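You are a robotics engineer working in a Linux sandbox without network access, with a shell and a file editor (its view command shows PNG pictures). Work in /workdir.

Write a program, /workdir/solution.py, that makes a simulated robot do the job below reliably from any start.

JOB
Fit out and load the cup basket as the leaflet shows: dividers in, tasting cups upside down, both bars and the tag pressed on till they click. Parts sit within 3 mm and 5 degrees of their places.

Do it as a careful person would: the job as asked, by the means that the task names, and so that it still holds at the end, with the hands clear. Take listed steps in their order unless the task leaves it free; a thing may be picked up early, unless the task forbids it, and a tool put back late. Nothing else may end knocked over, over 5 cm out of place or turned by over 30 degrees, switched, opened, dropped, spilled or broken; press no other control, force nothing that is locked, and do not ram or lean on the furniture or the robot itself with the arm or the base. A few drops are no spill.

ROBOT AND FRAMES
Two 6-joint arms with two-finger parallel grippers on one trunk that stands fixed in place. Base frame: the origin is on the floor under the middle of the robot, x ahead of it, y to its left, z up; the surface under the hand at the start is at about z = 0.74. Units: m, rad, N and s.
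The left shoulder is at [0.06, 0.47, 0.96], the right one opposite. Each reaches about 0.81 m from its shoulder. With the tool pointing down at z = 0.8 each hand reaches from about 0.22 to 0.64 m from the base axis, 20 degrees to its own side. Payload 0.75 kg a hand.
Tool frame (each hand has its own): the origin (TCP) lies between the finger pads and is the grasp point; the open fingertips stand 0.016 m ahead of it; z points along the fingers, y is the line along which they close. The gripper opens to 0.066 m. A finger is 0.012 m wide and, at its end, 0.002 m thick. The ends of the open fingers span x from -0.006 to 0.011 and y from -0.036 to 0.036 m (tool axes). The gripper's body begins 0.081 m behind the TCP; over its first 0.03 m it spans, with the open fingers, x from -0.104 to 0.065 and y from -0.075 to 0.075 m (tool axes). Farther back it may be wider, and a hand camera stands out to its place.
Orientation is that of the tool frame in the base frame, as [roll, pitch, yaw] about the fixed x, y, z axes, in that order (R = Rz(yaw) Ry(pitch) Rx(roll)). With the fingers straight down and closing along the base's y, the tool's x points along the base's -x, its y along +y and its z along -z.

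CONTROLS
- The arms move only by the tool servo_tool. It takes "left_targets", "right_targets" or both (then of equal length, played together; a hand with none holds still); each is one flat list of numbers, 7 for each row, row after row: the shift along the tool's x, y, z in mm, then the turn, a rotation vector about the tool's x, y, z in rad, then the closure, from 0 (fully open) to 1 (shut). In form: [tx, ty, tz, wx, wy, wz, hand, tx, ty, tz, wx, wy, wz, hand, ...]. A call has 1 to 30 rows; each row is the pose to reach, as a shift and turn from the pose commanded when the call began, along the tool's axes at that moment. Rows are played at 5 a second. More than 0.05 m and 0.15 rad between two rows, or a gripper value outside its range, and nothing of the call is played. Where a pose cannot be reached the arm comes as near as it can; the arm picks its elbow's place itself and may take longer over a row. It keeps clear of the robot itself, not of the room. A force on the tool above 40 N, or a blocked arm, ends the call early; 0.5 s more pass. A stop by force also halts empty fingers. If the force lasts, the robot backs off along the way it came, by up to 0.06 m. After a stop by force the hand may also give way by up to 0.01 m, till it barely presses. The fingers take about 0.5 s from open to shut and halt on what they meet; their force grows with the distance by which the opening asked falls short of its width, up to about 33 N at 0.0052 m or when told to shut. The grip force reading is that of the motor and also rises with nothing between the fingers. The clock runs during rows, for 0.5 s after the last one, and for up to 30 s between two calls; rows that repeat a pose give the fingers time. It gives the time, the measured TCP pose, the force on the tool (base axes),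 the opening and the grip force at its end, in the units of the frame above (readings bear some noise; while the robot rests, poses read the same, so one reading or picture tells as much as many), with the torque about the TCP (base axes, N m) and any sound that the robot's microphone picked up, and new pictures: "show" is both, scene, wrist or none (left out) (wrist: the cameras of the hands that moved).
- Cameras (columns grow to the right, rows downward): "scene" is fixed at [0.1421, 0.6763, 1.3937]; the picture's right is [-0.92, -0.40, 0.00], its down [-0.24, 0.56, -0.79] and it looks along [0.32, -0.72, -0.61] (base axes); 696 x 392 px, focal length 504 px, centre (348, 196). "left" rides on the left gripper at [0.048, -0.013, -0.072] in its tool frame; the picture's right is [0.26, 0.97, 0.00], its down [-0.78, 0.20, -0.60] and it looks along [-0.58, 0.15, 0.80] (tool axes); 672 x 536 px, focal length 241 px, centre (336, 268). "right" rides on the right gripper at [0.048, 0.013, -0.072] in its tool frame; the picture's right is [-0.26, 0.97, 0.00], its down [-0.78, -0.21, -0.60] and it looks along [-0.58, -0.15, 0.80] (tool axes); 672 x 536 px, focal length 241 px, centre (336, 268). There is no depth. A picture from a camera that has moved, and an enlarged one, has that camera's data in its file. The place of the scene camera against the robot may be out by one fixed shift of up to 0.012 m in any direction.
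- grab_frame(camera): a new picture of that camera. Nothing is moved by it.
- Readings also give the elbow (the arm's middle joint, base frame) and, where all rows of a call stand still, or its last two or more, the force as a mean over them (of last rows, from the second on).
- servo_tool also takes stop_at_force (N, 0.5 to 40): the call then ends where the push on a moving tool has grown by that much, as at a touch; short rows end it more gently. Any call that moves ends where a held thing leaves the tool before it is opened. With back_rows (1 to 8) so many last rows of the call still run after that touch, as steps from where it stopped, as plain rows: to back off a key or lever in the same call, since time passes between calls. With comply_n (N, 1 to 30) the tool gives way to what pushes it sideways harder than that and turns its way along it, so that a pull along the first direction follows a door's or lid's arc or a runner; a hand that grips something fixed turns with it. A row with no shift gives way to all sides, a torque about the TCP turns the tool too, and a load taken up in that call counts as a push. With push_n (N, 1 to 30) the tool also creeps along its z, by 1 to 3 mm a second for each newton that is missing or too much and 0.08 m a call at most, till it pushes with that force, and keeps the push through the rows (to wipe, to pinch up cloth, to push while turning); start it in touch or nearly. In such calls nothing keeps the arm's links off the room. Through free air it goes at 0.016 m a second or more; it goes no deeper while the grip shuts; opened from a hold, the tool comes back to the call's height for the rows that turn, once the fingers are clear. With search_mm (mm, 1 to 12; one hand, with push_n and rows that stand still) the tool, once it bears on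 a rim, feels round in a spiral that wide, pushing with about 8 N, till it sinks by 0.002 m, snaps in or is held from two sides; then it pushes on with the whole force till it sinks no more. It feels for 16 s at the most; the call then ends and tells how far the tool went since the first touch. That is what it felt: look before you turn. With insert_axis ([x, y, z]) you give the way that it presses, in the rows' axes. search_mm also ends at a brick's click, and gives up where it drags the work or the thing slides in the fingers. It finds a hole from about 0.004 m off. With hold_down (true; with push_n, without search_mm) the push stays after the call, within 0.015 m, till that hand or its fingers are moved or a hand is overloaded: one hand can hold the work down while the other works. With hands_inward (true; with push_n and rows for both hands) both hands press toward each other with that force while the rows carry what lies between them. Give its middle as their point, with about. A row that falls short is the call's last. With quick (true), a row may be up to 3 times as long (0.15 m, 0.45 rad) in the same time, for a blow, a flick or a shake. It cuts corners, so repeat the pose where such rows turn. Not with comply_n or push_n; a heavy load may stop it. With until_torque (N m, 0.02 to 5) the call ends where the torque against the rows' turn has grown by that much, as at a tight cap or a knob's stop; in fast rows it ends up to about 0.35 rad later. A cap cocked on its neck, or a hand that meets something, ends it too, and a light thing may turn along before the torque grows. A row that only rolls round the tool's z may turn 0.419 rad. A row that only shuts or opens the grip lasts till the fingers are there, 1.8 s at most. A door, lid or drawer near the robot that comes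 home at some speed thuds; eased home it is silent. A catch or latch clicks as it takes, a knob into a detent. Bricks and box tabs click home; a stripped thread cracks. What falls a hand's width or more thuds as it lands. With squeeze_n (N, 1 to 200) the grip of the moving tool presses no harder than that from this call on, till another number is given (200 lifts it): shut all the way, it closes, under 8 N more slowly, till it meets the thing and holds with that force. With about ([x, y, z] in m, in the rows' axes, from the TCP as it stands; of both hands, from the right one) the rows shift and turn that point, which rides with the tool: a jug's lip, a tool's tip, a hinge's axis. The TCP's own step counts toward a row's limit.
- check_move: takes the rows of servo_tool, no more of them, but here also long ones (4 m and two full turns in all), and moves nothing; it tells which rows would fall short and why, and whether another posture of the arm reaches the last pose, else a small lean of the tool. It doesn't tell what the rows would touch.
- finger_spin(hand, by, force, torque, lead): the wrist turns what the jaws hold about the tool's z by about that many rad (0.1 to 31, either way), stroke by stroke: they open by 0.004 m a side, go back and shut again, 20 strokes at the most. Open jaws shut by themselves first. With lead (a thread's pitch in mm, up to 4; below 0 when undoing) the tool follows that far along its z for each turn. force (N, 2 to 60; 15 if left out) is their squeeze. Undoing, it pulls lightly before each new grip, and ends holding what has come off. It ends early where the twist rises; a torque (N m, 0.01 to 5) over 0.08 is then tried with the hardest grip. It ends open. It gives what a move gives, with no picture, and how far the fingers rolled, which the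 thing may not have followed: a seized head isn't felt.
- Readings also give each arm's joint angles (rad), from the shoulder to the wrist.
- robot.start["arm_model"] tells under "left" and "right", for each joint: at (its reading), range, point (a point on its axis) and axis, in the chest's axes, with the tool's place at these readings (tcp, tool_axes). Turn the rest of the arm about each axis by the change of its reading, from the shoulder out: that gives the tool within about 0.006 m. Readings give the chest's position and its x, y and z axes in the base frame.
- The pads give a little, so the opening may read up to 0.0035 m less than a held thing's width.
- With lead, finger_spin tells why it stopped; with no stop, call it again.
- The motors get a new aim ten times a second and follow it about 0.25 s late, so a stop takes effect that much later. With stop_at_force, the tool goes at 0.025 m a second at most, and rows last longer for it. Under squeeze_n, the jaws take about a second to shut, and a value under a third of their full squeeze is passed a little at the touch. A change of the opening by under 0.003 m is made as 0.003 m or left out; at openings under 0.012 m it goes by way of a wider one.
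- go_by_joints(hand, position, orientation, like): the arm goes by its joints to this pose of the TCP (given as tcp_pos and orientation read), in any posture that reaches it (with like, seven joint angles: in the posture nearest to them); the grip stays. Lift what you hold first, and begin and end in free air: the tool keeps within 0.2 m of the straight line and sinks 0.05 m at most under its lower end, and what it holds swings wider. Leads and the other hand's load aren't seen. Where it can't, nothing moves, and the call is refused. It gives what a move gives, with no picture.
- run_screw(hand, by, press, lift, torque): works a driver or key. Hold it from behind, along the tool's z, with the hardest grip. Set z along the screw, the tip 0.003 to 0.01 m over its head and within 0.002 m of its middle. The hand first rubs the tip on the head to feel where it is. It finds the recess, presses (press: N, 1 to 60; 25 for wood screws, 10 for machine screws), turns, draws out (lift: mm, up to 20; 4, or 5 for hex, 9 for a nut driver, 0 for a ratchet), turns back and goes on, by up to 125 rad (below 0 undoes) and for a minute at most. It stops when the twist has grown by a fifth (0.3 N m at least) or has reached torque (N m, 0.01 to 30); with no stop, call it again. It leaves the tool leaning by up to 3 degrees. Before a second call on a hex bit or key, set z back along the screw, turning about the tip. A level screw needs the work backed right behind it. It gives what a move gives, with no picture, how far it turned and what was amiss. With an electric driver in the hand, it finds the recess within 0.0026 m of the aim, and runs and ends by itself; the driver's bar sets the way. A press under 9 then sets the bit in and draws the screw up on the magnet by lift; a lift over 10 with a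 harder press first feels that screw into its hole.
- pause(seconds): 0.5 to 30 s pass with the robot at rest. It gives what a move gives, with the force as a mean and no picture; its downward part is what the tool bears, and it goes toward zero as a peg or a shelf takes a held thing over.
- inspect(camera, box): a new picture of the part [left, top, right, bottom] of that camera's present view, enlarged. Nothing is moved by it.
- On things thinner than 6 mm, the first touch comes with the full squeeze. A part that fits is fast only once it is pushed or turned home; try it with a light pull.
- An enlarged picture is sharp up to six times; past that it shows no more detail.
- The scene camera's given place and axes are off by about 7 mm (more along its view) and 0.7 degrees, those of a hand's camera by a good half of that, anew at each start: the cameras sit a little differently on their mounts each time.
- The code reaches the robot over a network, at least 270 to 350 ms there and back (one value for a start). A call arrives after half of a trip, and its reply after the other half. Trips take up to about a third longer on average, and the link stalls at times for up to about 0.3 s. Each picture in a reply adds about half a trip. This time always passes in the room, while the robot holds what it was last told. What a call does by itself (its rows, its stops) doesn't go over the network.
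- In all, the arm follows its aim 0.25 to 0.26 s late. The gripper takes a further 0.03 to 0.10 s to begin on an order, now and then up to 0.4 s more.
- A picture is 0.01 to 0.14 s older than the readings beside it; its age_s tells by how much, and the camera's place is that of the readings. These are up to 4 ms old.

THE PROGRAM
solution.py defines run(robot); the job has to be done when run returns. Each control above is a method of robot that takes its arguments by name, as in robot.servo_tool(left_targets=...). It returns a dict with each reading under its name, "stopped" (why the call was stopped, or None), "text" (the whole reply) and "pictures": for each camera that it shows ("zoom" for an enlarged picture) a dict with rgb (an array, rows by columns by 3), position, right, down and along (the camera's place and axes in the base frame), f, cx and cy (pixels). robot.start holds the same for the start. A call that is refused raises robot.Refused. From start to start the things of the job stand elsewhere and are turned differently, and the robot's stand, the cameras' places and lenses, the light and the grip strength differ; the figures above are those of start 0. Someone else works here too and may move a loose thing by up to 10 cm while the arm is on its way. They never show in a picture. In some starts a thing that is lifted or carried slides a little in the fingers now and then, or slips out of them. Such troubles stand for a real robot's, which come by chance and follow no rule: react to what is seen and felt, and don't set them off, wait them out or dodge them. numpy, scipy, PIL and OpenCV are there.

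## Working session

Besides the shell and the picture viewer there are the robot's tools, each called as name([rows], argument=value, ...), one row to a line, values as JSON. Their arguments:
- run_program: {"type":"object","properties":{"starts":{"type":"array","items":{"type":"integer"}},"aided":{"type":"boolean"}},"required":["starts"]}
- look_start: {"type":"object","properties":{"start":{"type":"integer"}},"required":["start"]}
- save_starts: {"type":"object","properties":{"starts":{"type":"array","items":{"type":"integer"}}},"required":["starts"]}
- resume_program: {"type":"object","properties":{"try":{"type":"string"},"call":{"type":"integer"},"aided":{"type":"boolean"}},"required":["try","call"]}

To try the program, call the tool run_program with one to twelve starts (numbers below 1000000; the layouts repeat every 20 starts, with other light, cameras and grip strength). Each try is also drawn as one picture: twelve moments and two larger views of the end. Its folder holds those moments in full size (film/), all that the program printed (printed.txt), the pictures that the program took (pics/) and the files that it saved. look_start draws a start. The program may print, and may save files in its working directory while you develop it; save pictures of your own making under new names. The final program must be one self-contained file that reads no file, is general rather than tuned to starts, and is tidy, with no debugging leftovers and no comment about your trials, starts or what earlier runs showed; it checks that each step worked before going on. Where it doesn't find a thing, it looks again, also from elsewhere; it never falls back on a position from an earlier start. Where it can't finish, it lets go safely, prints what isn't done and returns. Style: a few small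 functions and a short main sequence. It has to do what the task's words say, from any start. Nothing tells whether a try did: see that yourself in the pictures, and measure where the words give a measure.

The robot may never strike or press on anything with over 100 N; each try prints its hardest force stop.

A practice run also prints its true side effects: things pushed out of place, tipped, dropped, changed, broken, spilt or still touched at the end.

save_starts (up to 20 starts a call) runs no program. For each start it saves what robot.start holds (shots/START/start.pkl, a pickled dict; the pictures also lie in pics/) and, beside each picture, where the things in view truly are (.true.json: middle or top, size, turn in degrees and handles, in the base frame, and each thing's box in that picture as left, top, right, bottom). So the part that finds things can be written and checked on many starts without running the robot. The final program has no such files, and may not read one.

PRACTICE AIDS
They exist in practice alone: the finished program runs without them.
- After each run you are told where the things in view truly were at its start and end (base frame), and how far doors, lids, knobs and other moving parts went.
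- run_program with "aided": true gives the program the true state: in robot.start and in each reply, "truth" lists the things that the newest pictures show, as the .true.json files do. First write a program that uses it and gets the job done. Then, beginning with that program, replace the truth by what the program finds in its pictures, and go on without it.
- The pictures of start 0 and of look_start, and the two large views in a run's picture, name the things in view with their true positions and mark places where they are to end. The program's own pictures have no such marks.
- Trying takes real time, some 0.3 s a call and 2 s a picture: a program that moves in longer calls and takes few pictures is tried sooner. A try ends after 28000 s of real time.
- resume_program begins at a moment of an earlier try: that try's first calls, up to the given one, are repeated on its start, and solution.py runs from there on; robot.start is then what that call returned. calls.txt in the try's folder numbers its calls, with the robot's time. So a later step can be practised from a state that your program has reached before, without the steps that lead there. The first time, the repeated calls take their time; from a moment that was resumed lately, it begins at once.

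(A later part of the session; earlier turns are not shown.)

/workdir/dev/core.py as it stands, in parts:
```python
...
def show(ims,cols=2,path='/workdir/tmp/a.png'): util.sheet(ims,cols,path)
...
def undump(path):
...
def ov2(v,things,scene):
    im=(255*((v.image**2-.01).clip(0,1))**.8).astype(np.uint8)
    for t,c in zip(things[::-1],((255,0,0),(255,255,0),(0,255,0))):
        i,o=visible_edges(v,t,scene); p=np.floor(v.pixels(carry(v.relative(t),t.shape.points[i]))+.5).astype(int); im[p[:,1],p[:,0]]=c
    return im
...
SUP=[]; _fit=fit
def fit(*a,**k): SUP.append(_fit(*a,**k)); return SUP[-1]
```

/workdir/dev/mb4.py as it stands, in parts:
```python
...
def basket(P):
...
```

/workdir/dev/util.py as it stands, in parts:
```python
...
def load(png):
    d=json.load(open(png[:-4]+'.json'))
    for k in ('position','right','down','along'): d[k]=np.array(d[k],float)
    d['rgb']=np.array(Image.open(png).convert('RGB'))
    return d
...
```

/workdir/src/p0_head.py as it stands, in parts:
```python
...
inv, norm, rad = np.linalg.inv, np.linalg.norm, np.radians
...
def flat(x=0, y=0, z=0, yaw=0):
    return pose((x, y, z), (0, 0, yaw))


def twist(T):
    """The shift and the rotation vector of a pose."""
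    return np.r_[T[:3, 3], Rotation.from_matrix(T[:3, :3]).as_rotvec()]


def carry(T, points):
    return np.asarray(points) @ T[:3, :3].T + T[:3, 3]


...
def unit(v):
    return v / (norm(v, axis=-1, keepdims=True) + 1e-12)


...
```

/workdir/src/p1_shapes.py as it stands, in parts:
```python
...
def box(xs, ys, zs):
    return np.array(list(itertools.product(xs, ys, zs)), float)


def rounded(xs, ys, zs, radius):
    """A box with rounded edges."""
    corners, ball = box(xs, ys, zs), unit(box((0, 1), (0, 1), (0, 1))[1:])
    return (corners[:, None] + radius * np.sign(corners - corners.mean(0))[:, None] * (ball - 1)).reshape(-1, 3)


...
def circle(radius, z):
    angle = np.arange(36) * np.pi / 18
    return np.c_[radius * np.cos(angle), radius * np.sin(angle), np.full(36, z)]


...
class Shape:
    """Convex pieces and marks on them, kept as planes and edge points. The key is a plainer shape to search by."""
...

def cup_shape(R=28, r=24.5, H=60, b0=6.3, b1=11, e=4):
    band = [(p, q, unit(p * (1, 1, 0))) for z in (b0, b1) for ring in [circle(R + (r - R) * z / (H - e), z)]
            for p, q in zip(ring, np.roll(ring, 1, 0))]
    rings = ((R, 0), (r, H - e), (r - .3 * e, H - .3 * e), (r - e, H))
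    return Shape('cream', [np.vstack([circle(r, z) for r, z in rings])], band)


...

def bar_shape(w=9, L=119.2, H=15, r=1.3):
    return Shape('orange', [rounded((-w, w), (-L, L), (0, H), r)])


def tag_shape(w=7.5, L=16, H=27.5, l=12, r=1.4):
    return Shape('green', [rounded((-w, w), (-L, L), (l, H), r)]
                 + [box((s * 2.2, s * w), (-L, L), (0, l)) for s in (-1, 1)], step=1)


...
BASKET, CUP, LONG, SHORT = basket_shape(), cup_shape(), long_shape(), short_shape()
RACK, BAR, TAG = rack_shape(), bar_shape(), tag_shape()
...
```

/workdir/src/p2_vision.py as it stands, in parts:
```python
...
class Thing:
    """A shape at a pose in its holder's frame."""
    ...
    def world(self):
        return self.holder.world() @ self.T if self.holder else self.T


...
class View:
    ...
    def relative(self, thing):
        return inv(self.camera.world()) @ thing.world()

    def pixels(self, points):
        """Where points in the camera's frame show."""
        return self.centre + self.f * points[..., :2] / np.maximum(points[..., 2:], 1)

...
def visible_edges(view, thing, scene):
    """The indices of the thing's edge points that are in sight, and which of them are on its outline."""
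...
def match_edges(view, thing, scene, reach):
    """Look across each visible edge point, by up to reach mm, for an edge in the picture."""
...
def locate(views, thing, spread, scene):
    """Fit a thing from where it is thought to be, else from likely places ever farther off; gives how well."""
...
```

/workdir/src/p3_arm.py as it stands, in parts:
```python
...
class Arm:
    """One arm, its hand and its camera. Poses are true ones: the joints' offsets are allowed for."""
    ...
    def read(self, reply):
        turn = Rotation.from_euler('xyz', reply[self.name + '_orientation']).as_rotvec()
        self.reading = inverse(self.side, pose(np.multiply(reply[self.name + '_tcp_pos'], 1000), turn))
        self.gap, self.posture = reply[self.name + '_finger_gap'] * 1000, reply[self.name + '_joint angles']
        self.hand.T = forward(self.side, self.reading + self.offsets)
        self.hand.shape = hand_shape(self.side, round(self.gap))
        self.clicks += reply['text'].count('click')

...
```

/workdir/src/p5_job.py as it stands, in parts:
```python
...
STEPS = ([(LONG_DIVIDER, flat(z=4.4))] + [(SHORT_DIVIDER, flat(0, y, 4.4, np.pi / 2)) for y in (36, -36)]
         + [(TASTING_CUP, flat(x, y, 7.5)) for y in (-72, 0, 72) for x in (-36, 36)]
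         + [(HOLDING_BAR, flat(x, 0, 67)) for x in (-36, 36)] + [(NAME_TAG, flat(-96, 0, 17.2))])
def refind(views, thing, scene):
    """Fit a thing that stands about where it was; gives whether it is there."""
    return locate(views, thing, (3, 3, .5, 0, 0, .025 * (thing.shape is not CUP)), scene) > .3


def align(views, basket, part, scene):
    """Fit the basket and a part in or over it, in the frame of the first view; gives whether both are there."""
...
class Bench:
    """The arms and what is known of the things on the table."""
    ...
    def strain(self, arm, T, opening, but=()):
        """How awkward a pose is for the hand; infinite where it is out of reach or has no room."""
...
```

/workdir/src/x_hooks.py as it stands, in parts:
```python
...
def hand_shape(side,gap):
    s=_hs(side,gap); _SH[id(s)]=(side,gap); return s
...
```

run_program(starts=[12])

```text
start 12: the program ran to its end; ended at 957 s after 407 calls; force stops 0; side effects: none; picture: runs/026_start12/film.png
truly, at the start (base frame, m): 
truly, at the end (base frame, m): long divider middle [0.514, 0.021, 0.769], turned -90.0 degrees; short divider middle [0.514, -0.015, 0.769], turned 180.0 degrees; short divider middle [0.514, 0.057, 0.769], turned 0.0 degrees; tasting cup middle [0.55, 0.092, 0.779], turned 81.0 degrees; tasting cup middle [0.479, 0.094, 0.779], turned 51.0 degrees; tasting cup middle [0.55, 0.022, 0.779], turned 71.0 degrees; tasting cup middle [0.478, 0.022, 0.779], turned 104.0 degrees; tasting cup middle [0.55, -0.05, 0.779], turned 106.0 degrees; tasting cup middle [0.479, -0.051, 0.779], turned 125.0 degrees; hold-down bar middle [0.478, 0.021, 0.82], turned -90.0 degrees; hold-down bar middle [0.551, 0.034, 0.824], turned 90.0 degrees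; colour tag middle [0.418, 0.021, 0.774], turned 89.0 degrees; filter cover middle [0.34, -0.57, 0.767], turned -86.0 degrees; orange scrap tray middle [0.51, -0.44, 0.755], turned -90.0 degrees; filter body middle [0.49, -0.64, 0.781], turned -90.0 degrees; clogged mesh sleeve middle [0.34, -0.74, 0.776], turned 90.0 degrees
Trouble: the bar is out of reach
cpu 235
```

```bash
cd /workdir; cd runs/026_start12; grep -v -e align -e refind trace.txt | cut -c1-150 | tail -62; grep -i -e click -e sound texts.txt
```

```text
[112]   miss [ 4.4 -3.8 -5.1 -4.2  0.4 -0.2] FREE SHORT clicks 0
[112] STEP 3
[119] take cup [ 545.3 -168.4] right tilt 10 g 1 w 50 gap 49.2
[123]   miss [-1.1  1.1 51.6 -0.   0.4  0.2] held CUP clicks 0
[130]   miss [-3.  -1.8 29.2 -0.2  0.5 -0. ] held CUP clicks 0
[136]   miss [ 0.3 -0.3  1.  -0.7  0.6 -0.1] held CUP clicks 0
[140]   miss [ 1.1  0.3 -0.1  0.  -0.2 -0.1] FREE CUP clicks 0
[140] STEP 4
[147] take cup [ 470.2 -173.4] right tilt 16 g -0 w 50 gap 48.5
[151]   miss [-4.5 -0.3 45.5 -0.5  1.1  0.1] held CUP clicks 0
[159]   miss [-1.8 -0.7 26.9 -0.3  0.9 -0.2] held CUP clicks 0
[167]   miss [ 1.2  0.4  0.8 -1.7  0.1 -0.2] held CUP clicks 0
[175]   miss [ 0.6  0.4  0.3  0.1 -0.2  0. ] held CUP clicks 0
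[179]   miss [ 1.8  2.1  0.5  2.6 -1.7  0. ] FREE CUP clicks 0
[179] STEP 5
[186] take cup [ 351.  -160.1] right tilt 22 g -2 w 50 gap 49.6
[190]   miss [-2.9 -0.9 52.4 -0.5  0.9 -0.2] held CUP clicks 0
[196]   miss [-0.   1.4 33.4 -0.  -0.1 -0. ] held CUP clicks 0
[204]   miss [-0.1  0.9 -0.4 -0.1  0.7  0. ] held CUP clicks 0
[208]   miss [-0.2  0.8 -0.1 -0.   0.2  0. ] FREE CUP clicks 0
[208] STEP 6
[215] take cup [556.6 210.5] left tilt 27 g -3 w 50 gap 49.6
[219]   miss [-0.4  2.2 53.7  0.6 -0.1 -0.2] held CUP clicks 0
[227]   miss [-2.   2.8 28.4  0.4  0.5 -0. ] held CUP clicks 0
[235]   miss [-0.4  1.8  0.2  1.2  0.6 -0.1] held CUP clicks 0
[239]   miss [-0.3  1.6  0.3  0.1  0.1 -0.1] FREE CUP clicks 0
[239] STEP 7
[246] take cup [471.4 195.3] left tilt 10 g 1 w 50 gap 48.8
[250]   miss [ 0.9  1.  51.7  0.2  0.1 -0.4] held CUP clicks 0
[255]   miss [-0.5  0.5 29.7  0.1  0.2  0.1] held CUP clicks 0
[260]   miss [ 2.   1.   0.1  0.9 -0.3 -0.2] held CUP clicks 0
[268]   miss [-0.   1.2 -0.2  0.7  0.5  0.1] held CUP clicks 0
[272]   miss [ 0.2  1.1  0.1  0.3 -0.1  0.1] FREE CUP clicks 0
[272] STEP 8
[279] take cup [350.3 182.8] left tilt 16 g -0 w 50 gap 48.8
[283]   miss [ 0.5  0.9 50.9  0.7  0.   0.2] held CUP clicks 0
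[291]   miss [-0.3  0.8 31.6  0.6  0.3  0. ] held CUP clicks 0
[297]   miss [-0.3 -0.2  0.   0.7  0.3 -0. ] held CUP clicks 0
[301]   miss [-0.2 -0.2  0.5  0.1 -0.1 -0. ] FREE CUP clicks 0
[301] STEP 9
[310] take bar [ 449.7 -263.7] right tilt 16 g -36 w 18 gap 17.0
[314]   miss [ -2.  -14.   23.4  -0.2   0.3   0. ] held BAR clicks 0
[322]   miss [ 0.2 -0.2  3.2  0.1  0.3  0.1] held BAR clicks 0
[324] stop: None heard: snap [1.5, 2.1, 1.9]
[326]   miss [-0.1  0.2  1.9  0.3 -0.  -0.1] held BAR clicks 0
[330]   miss [-0.1  0.3  2.1  0.1 -1.  -0.1] FREE BAR clicks 0
[330] STEP 10
[344] survey B [511.3  19.3 743.9] edge 243 RACK[340  24] BAR[482 292] TAG[265 208]
[344] STEP 10
[352] take bar [486.3 294.3] left tilt 10 g 1 w 18 gap 17.0
[364] take bar [487.3 300.1] left tilt 27 g -39 w 18 gap 17.0
[369]   miss [-3.6 -0.3 22.4 -0.4  2.4 -0.2] held BAR clicks 0
[374]   miss [ 2.4 -1.9  5.9  1.  -2.6 -1.1] held BAR clicks 0
[378]   miss [ 0.9 -1.5  5.4  1.2 -1.5 -0.6] held BAR clicks 0
[382]   miss [ 0.9  0.4  5.   3.  -0.6  0.4] FREE BAR clicks 0
[382] STEP 11
[389] take tag [267.  207.9] left tilt 10 g 0 w 32 gap 30.7
[393]   miss [-1.1  0.6 31.1  0.5  0.3  0.5] held TAG clicks 0
[397]   miss [-0.6  0.5  8.6  0.6  0.4  0.4] held TAG clicks 0
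[399] stop: None heard: snap [-1.3, 4.1, -1.8]
[401]   miss [-0.3  0.2 -0.7  1.5  0.7  0.1] held TAG clicks 0
[405]   miss [-0.3 -0.1 -0.4  0.7  0.4 -0.5] FREE TAG clicks 0
```

View /workdir/runs/026_start12/film.png

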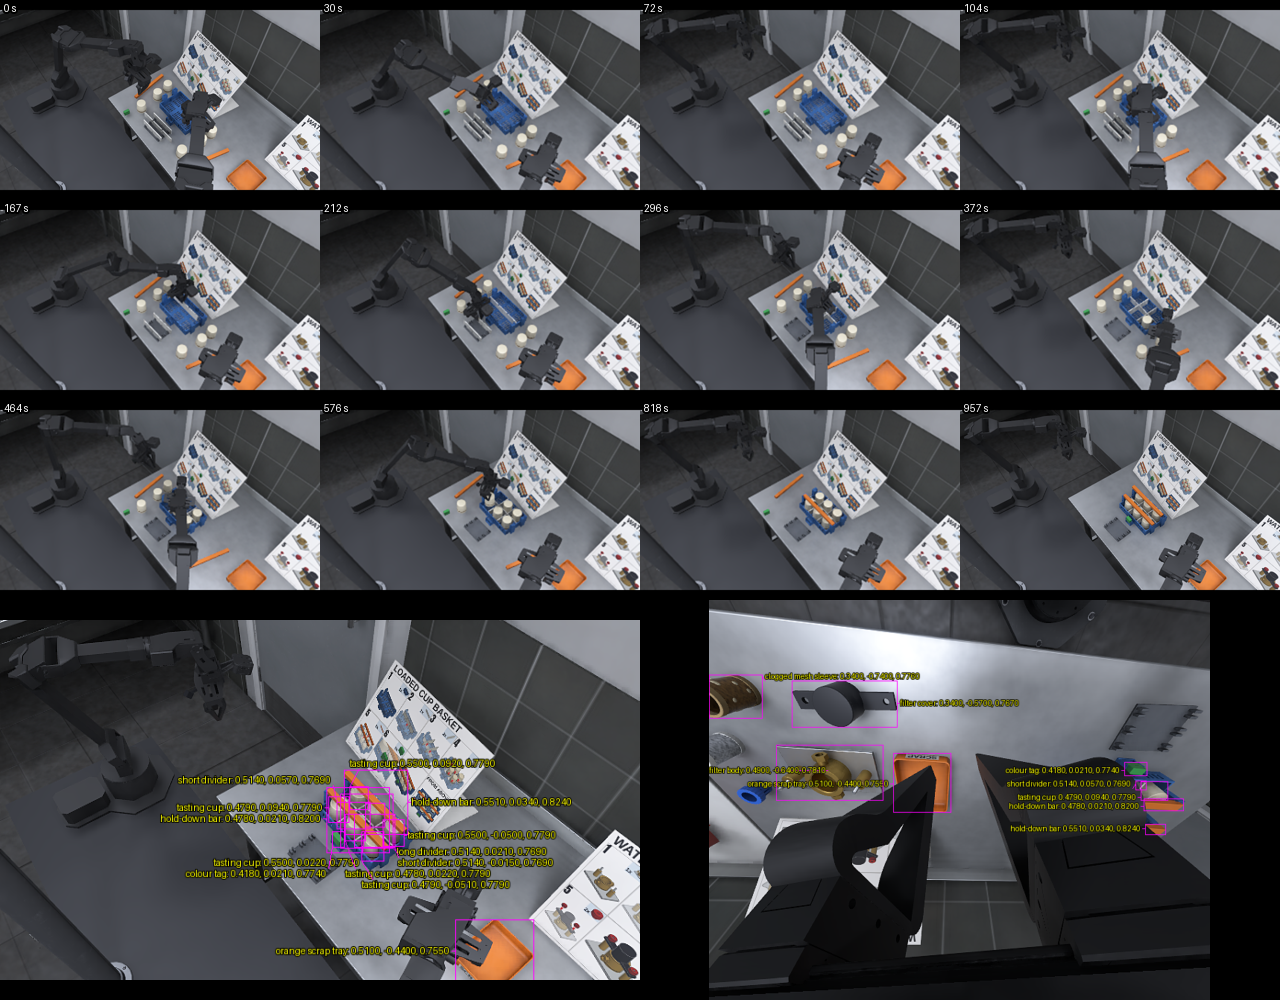

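```bash
cd /workdir/dev; cat > met6.py <<'E'
from core import *
d='/workdir/runs/026_start12'
def cupf(R,r,H,b,b0,b1,e):
    band=[(p,q,unit(p*(1,1,0))) for z in (b0,b1) for ring in [circle(R+(r-R)*(z+b)/(H-e+b),z)] for p,q in zip(ring,np.roll(ring,1,0))]
    rings=((R,-b),(r,H-e),(r-.3*e,H-.3*e),(r-e,H))
    return Shape('cream',[np.vstack([circle(r,z) for r,z in rings])],band)
def barf(w,L,H,b,r): return Shape('orange',[rounded((-w,w),(-L,L),(-b,H),r)])
def tagf(w,L,H,b,l,r,g): return Shape('green',[rounded((-w,w),(-L,L),(l,H),r)]+[box((s*g,s*w),(-L,L),(-b,l)) for s in(-1,1)],step=1)
C={'cup':(cupf,dict(R=28,r=24.5,H=60,b=3,b0=6.3,b1=11,e=4),(123,130,151,159,190,219,250,283,291),('H',)),
   'bar':(barf,dict(w=9,L=119.2,H=15,b=3,r=1.3),(314,322,326,330),('H',)),
   'tag':(tagf,dict(w=7.5,L=16,H=27.5,b=3,l=12,r=1.4,g=2.2),(393,397,401,405),('H',))}
f,P,calls,fixed=C[sys.argv[1]]
data=[]
for n in calls:
    views,a,k=undump(d+f'/v{n:03d}_align.pkl'); align(views,*a); data.append((views,a[1],a[2],a[1].T))
def score(P,verbose=False):
    sh=f(**P); tot=0
    for views,p,sc,T in data:
        p.shape=sh; p.T=T; s=fit(views,{p:(2,2,2,.02,.02,.02*(f is not cupf))},sc,(2,1.5,1))
        e=[]
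        for v in views:
            i,at,ac,zoom,found=match_edges(v,p,sc,1.)
            e.append(found*np.exp(-(((v.pixels(carry(v.relative(p),sh.points[i]))-at)*ac).sum(1)/(.3+.3*zoom))**2)*1)
        tot+=np.concatenate(e).mean()+.3*s.mean()
        if verbose: print(s,twist(inv(T)@p.T)*D)
    return tot/len(data)
best=score(P); print(best)
for step in (1,.5,.25):
    for k in P:
        if k in fixed: continue
        for sg in(1,-1):
            while True:
                Q={**P,k:P[k]+sg*step}
                if Q[k]<=0.1: break
                s=score(Q)
                if s>best+1e-3: best,P=s,Q
                else: break
    print(step,round(best,3),P)
score(P,True)
E
(timeout 550 python met6.py cup > ../tmp/o0 2>&1 &) ; timeout 280 python met6.py bar; timeout 250 python met6.py tag; sleep 20; cat ../tmp/o0
```

```text
1.1227365047056954
1 1.164 {'w': 9, 'L': 117.2, 'H': 15, 'b': 3, 'r': 2.3}
0.5 1.179 {'w': 9, 'L': 118.7, 'H': 15, 'b': 2.5, 'r': 2.3}
0.25 1.182 {'w': 9, 'L': 118.95, 'H': 15, 'b': 2.5, 'r': 2.3}
[[0.95 0.95]] [ 0.14 -0.23  1.24 -0.3  -1.32 -0.12]
[[1.   0.95]] [ 0.17  0.52  0.97 -0.31 -0.83 -0.12]
[[1.   0.96]] [ 0.17  0.5   0.94 -0.28 -0.78 -0.11]
[[0.91 0.97]] [ 0.09  0.33  1.05 -0.21 -0.52 -0.05]
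0.8546743710794142
1 0.936 {'w': 7.5, 'L': 16, 'H': 27.5, 'b': 5, 'l': 11, 'r': 0.3999999999999999, 'g': 2.2}
0.5 0.953 {'w': 7.5, 'L': 16, 'H': 27.5, 'b': 5, 'l': 11, 'r': 0.3999999999999999, 'g': 2.7}
0.25 0.981 {'w': 7.25, 'L': 16, 'H': 27.5, 'b': 5, 'l': 10.75, 'r': 0.3999999999999999, 'g': 2.95}
[[0.86 0.82]] [ 0.19  0.    0.28 -0.4  -0.69  0.03]
[[0.8  0.81]] [ 0.24 -0.18 -0.08 -0.89 -0.43 -0.57]
[[0.85 0.76]] [ 0.03 -0.17  0.11 -1.25 -0.   -0.73]
[[0.91 0.74]] [ 0.    0.05 -0.57  0.1   0.16  0.24]
1.0603313075961702
1 1.06 {'R': 28, 'r': 24.5, 'H': 60, 'b': 3, 'b0': 6.3, 'b1': 11, 'e': 4}
0.5 1.103 {'R': 28.5, 'r': 24.5, 'H': 60, 'b': 3, 'b0': 6.8, 'b1': 11, 'e': 4.5}
0.25 1.111 {'R': 28.5, 'r': 24.5, 'H': 60, 'b': 2.75, 'b0': 6.8, 'b1': 11, 'e': 4.25}
[[0.91 0.95]] [ 0.13  0.52  0.09  0.79 -0.25  0.  ]
[[0.9  0.94]] [ 0.14  0.43  0.13  0.64 -0.28  0.  ]
[[0.94 0.95]] [ 0.08  0.53  0.05  0.84 -0.19  0.  ]
[[0.86 0.89]] [ 0.27  0.58  0.14  1.06 -0.55  0.  ]
[[0.88 0.94]] [ 0.09  0.45  0.17  0.79 -0.21  0.  ]
[[0.93 1.  ]] [-0.06  0.41  0.11  0.72  0.15 -0.  ]
[[0.89 0.93]] [-0.09  0.59  0.04  1.03  0.1  -0.  ]
[[0.92 0.98]] [-0.11  0.61  0.08  1.04  0.25  0.  ]
[[0.91 0.97]] [-0.15  0.68  0.09  1.23  0.22 -0.  ]
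```

```bash
cd /workdir/dev; cat > t3.py <<'E'
from core import *
d='/workdir/runs/026_start12'
ims=[]
for n in (393,405):
    views,a,_=undump(d+f'/v{n:03d}_align.pkl'); align(views,*a); p=a[1]
    for v in views:
        c=v.pixels(carry(v.relative(p),[(0,0,14)]))[0]; h=int(34*v.f/carry(v.relative(p),(0,0,14))[2]); x,y=np.maximum(c.astype(int),h)
        ims.append(cv2.resize(ov2(v,[p],a[2])[y-h:y+h,x-h:x+h],(330,330),interpolation=cv2.INTER_CUBIC))
for f in sorted(glob.glob(d+'/v38*refind.pkl')):
    views,a,_=undump(f); refind(views,*a); p=a[0]; v=views[0]
    c=v.pixels(carry(v.relative(p),[(0,0,14)]))[0]; h=int(34*v.f/carry(v.relative(p),(0,0,14))[2]); x,y=np.maximum(c.astype(int),h)
    ims.append(cv2.resize(ov2(v,[p],a[1])[y-h:y+h,x-h:x+h],(330,330),interpolation=cv2.INTER_CUBIC))
show(ims,3)
E
python t3.py
```

```text
(no output)
```

View /workdir/tmp/a.png

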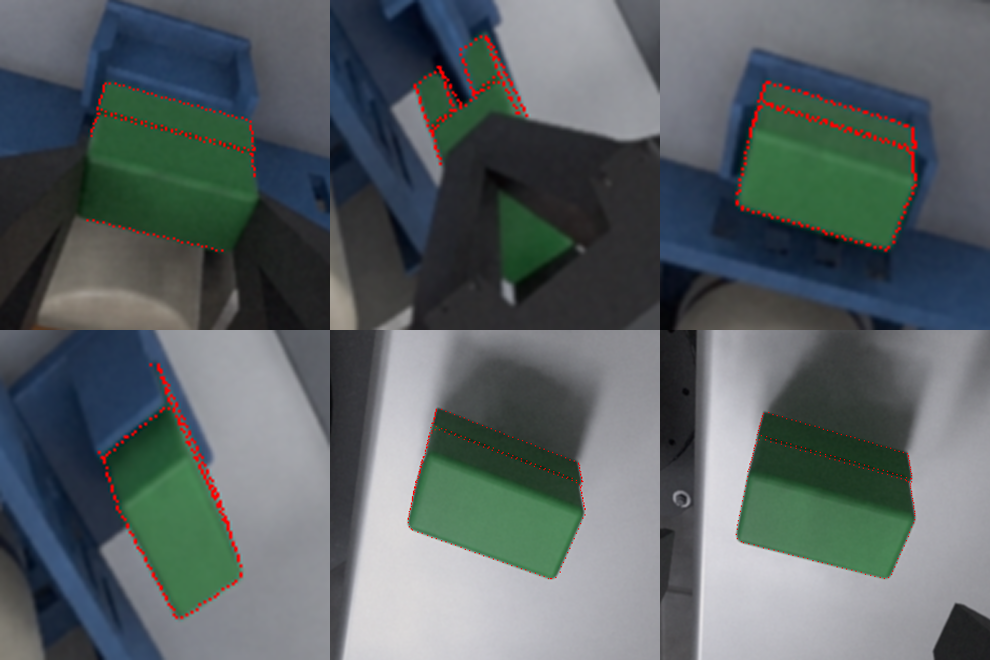

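```bash
cd /workdir/runs/026_start12; grep -E -e 'align|refind|take' trace.txt | awk '/refind/||/take/{print;p=1;next} p{print;p=0}' | cut -c1-150 | grep -v -i cup | tail -42 | awk 'NR>14'; grep -E '^\[(11[0-2]|10[0-9]|9[0-9])\]' trace.txt | cut -c1-160
```

```text
[184] refind True 80 [83 80] [ 0.6  0.4 -0.7  0.   0.  -0. ]
[190] align True 72 [76 84 76 72] [ 0.   0.3 -0.4 -0.1  0.1 -0. ] [ 0.1 -1.4  1.4 -0.8  0.   0. ]
[211] refind True 75 [84 75] [1.7 2.3 0.4 0.  0.  0. ]
[213] refind True 75 [82 75] [ 0.2  0.  -0.2  0.   0.   0. ]
[219] align True 74 [76 82 78 78] [ 0.6  1.  -0.9  0.3 -0.1  0. ] [-0.5 -0.3  2.2 -0.1  0.5 -0. ]
[242] refind True 88 [91 88] [ 1.   1.  -0.3  0.   0.  -0. ]
[244] refind True 86 [87 86] [ 0.6  0.2 -0.7  0.   0.  -0. ]
[250] align True 75 [73 78 79 75] [-2.2  0.9 -0.5  0.1  0.2  0.1] [-0.3 -0.9  0.2 -0.2  0.  -0. ]
[275] refind True 83 [83 94] [0.3 0.7 0.2 0.  0.  0. ]
[277] refind True 80 [80 87] [ 0.6 -0.4 -0.1  0.   0.   0. ]
[283] align True 79 [74 80 79 79] [-0.   0.8  0.2  0.1  0.1 -0. ] [-0.3  0.2  1.  -0.6 -0.   0. ]
[304] refind True 94 [100  94] [ 0.9 -2.8 -2.3  0.   0.   0. ]
[306] refind True 72 [100  72] [-0.8 -8.8 -3.3  0.   0.   0. ]
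[308] refind True 92 [92 99] [-0.4 -1.2 -0.4  0.   0.  -0. ]
[310] take bar [ 449.7 -263.7] right tilt 16 g -36 w 18 gap 17.0
[314] align True 90 [70 78 86 95] [ 0.2 -0.9 -0.4  0.   0.1 -0.1] [  0.2 -13.6   3.5   0.1   0.1  -0.1]
[347] refind True 100 [100 100] [-1.   0.7 -1.   0.   0.  -0.1]
[349] refind True 100 [100 100] [-0.2  4.1 -0.4  0.   0.   0.1]
[352] take bar [486.3 294.3] left tilt 10 g 1 w 18 gap 17.0
[358] refind True 92 [92 97] [-0.5 -3.9 -2.6  0.   0.  -0.2]
[360] refind True 100 [100 100] [ 0.1  8.5 -2.4  0.   0.  -0. ]
[362] refind True 75 [75 98] [-1.3  5.3 -1.3  0.   0.   0.1]
[364] take bar [487.3 300.1] left tilt 27 g -39 w 18 gap 17.0
[369] align True 50 [77 82 62 90] [ 1.1  0.5  0.1 -0.1  0.1  0. ] [ 0.4 -0.   3.   0.9 -2.4 -0.4]
[385] refind True 80 [96 80] [ 0.6  2.1 -2.   0.   0.  -3.6]
[387] refind True 85 [99 85] [-0.1  0.1 -1.2  0.   0.  -0.4]
[389] take tag [267.  207.9] left tilt 10 g 0 w 32 gap 30.7
[393] align True 83 [80 84 83 84] [-0.6 -0.2 -0.9  0.1  0.2  0. ] [-0.7  0.1  0.4  0.5  0.5  0.3]
[91] refind True 75 [75 98] [ 0.4 -0.1  0.7  0.   0.  -0. ]
[93] refind True 83 [83 95] [ 0.4 -0.1  1.3  0.   0.  -0.1]
[95] take short divider [308.4  23.6] right tilt 22 g -22 w 4 gap 3.0
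[99] align True 83 [80 85 81 93] [ 0.4  0.5  0.6 -0.   0.  -0.2] [ 0.5 -0.5  2.5 -0.2  0.1 -0.8]
[99]   miss [-0.7 -0.3 54.1  0.1  0.4 -0.5] held SHORT clicks 0
[105] align True 81 [80 87 83 83] [-0.4 -0.3  0.3 -0.   0.1  0. ] [ 0.1  0.2 -0.3  0.1  0.  -0.1]
[105]   miss [-0.7 -0.4 30.9 -0.2  0.2 -0.2] held SHORT clicks 0
[108] align True 82 [82 87 73 82] [-0.1 -0.1  0.2 -0.   0.1 -0. ] [-0.1  0.1  0.2 -0.1  0.1 -0.1]
[108]   miss [-0.1  0.  -0.1  0.1  0.3 -0.1] held SHORT clicks 0
[112] align True 72 [79 85 72 72] [ 0.4  0.2 -0.1  0.  -0.1  0.1] [ 3.9  4.6 -5.1  0.  -4.3 -0.1]
[112]   miss [ 4.4 -3.8 -5.1 -4.2  0.4 -0.2] FREE SHORT clicks 0
[112] STEP 3
```

```bash
cd /workdir; python - <<'E'
p='src/p1_shapes.py'; s=open(p).read()
s=s.replace("def cup_shape(R=28, r=24.5, H=60, b0=6.3, b1=11, e=4)","def cup_shape(R=28.5, r=24.5, H=62.8, b0=9.5, b1=13.7, e=4.2)")
s=s.replace("def bar_shape(w=9, L=119.2, H=15, r=1.3)","def bar_shape(w=9, L=119, H=17.8, r=2.2)")
s=s.replace("H=27.5, l=12","H=27.8, l=12")
open(p,'w').write(s)
E
cd dev; cat > t3.py <<'E'
from core import *
d='/workdir/runs/026_start12'
ims=[]
for n in (369,382):
    views,a,_=undump(d+f'/v{n:03d}_align.pkl'); p=a[1]; p.T=p.T@flat(z=-2.8)
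    SUP.clear(); align(views,*a); print([np.round(s*100).astype(int).ravel().tolist() for s in SUP], twist(inv(a[0].T)@p.world())*D)
    ims+=[ov2(v,[a[0],p],a[2]) for v in views]
show(ims)
E
python t3.py
```

```text
[[79, 84], [32, 87], [32, 79], [95, 95], [77, 82, 77, 96]] [  34.56   14.24   86.56    9.07    0.12 -179.7 ]
[[77, 83], [78, 97], [72, 80, 78, 97]] [  38.18   -0.01   70.11    9.56    5.05 -179.29]
```

View /workdir/tmp/a.png

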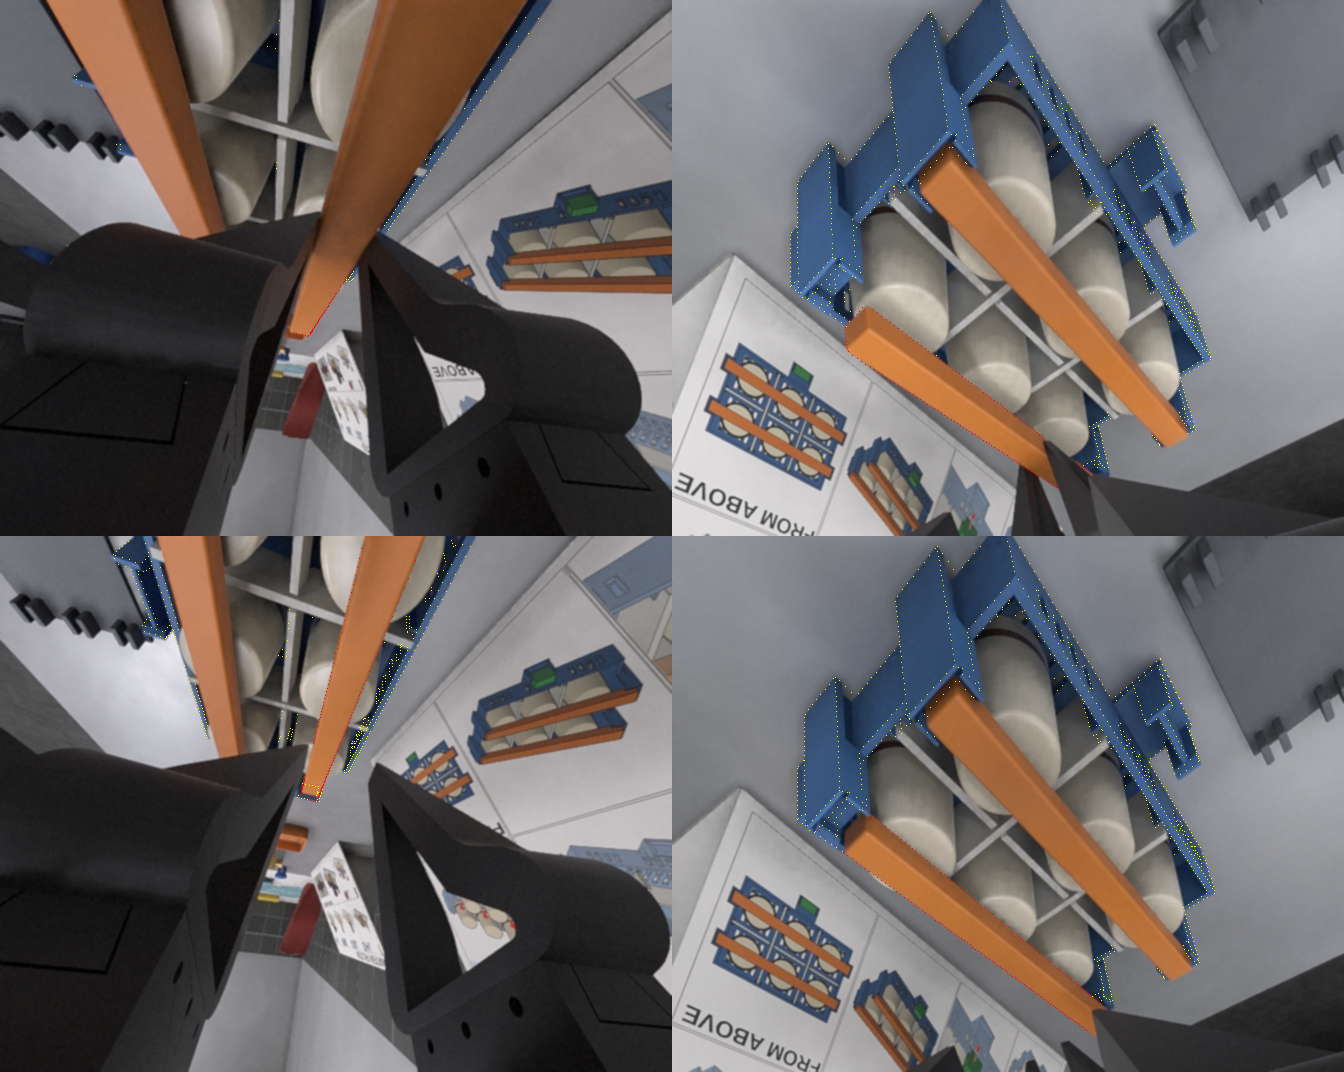

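```bash
cd /workdir/dev; cat > t3.py <<'E'
from core import *
d='/workdir/runs/026_start12'
ims=[]
views,a,_=undump(d+f'/v382_align.pkl'); p=a[1]; p.T=p.T@flat(z=-2.8)
align(views,*a)
for dy in (0,-13):
    p.T=p.T@flat(y=dy); print(fit(views,{p:(1,3,3,.05,.02,.015)},a[2],(2,1.5,1)),twist(inv(a[0].T)@p.world())*D)
    for v in views:
        i,o=visible_edges(v,p,a[2]); print(((abs(p.shape.along[i,1])<.9)).sum(),len(i))
    ims+=[cv2.resize(ov2(views[1],[p],a[2])[240:340,130:260],None,fx=4,fy=4,interpolation=cv2.INTER_NEAREST)]
show(ims)
E
python t3.py
```

```text
[[0.78 0.97]] [  38.2     0.09   70.13    9.84    5.04 -179.28]
7 151
2 182
[[0.8  0.99]] [  37.98   13.84   71.      9.56    4.83 -179.36]
7 141
13 186
```

View /workdir/tmp/a.png

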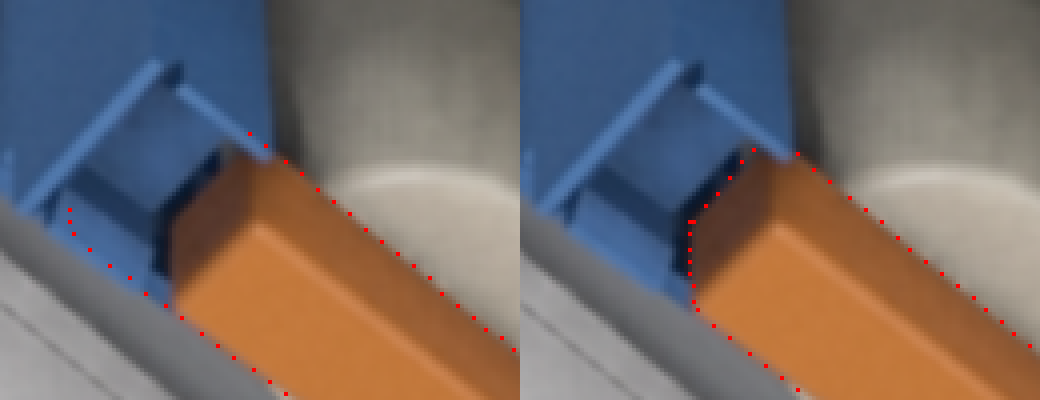

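```bash
cd /workdir/dev; cat >> core.py <<'E'
def unck(path):
    class U(pickle.Unpickler):
        def find_class(s,m,n): return (lambda:Thing(None,None)) if n=='Namespace' else super().find_class(m,n)
        def persistent_load(s,p): return None if p[0]=='R' else np.zeros(p[1],np.uint8) if p[0]=='Z' else globals()[p[1]] if isinstance(p[1],str) else hand_shape(*p[1])
    b,arms=U(open(path,'rb')).load(); B=Bench.__new__(Bench); B.__dict__.update(b); B.arms=[Arm.__new__(Arm) for _ in arms]
    for a,x in zip(B.arms,arms): a.__dict__.update(x)
    return B
E
cat > t3.py <<'E'
from core import *
d='/workdir/runs/026_start12'
for f in sorted(glob.glob(d+'/v*align.pkl'))[:14:2]:
    views,a,_=undump(f); align(views,*a); b,p,sc=a
    for t in sc:
        if t.holder is None and t.shape in(RACK,SHORT):
            cnt=[len(visible_edges(v,t,sc)[0]) for v in views]
            if sum(cnt)>60:
                s=locate(views,t,(3,3,3,0,0,.02),sc); print(f[-14:-10],'RACK' if t.shape is RACK else 'SHORT',cnt,round(s,2),(inv(b.T)@t.T)[:3,3])
B=unck(d+'/ck330.pkl'); bar=[t for t in B.loose if t.shape is BAR][0]; print(twist(bar.T)*D, [t.T[:2,3] for t in B.loose])
kind,place=STEPS[10]
for cost,w,g in kind.grips:
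    s=[[round(float(min(B.strain(B.arms[0],T@t@g,w+pl,[bar]) for t in kind.turns)),1)] for T,pl in((bar.T,16),(B.basket.T@place,8))]
    if abs(g[1,3])<60: print(round(cost,1),round(g[1,3]),round(np.degrees(np.arccos(-g[2,2]))),s,end='; ')
E
python t3.py
```

```text
v049 RACK [76, 79] 0.63 [-171.71    5.81   -2.74]
v049 SHORT [245, 230] 0.82 [-137.09    7.77    1.42]
v060 RACK [17, 79] 0.7 [-171.22    7.85   -6.09]
v060 SHORT [106, 230] 0.79 [-136.63    7.53    3.3 ]
v075 RACK [0, 78] 0.86 [-171.11    6.5    -4.34]
v084 RACK [0, 79] 0.84 [-171.12    6.75   -4.75]
v099 RACK [0, 113] 0.75 [-171.03    4.79   -3.9 ]
v108 RACK [0, 111] 0.79 [-170.99    5.16   -3.63]
v123 RACK [149, 112] 0.71 [-171.03    5.67   -3.06]
[481.39 292.05 740.14   0.     0.   -79.25] [array([481.39, 292.05]), array([265.45, 207.56])]
0.2 1 10 [[inf], [inf]]; 0.5 0 16 [[inf], [inf]]; 1.0 -2 22 [[inf], [inf]]; 1.5 -3 27 [[inf], [inf]]; 2.1 -4 32 [[inf], [inf]]; 2.8 -5 37 [[inf], [inf]]; 3.6 -7 42 [[inf], [inf]]; 0.9 -19 10 [[inf], [inf]]; 1.2 -20 16 [[inf], [inf]]; 1.7 -22 22 [[inf], [inf]]; 2.2 -23 27 [[inf], [inf]]; 2.8 -24 32 [[inf], [inf]]; 3.5 -25 37 [[inf], [inf]]; 4.3 -27 42 [[inf], [inf]]; 1.4 -35 10 [[inf], [inf]]; 1.7 -36 16 [[inf], [inf]]; 2.2 -38 22 [[inf], [inf]]; 2.7 -39 27 [[inf], [1.5]]; 3.3 -40 32 [[inf], [1.1]]; 4.0 -41 37 [[inf], [0.8]]; 4.8 -43 42 [[inf], [0.5]]; 2.0 -54 10 [[inf], [inf]]; 2.4 -55 16 [[inf], [inf]]; 2.8 -57 22 [[inf], [inf]]; 3.3 -58 27 [[inf], [inf]]; 3.9 -59 32 [[inf], [inf]]; 
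```

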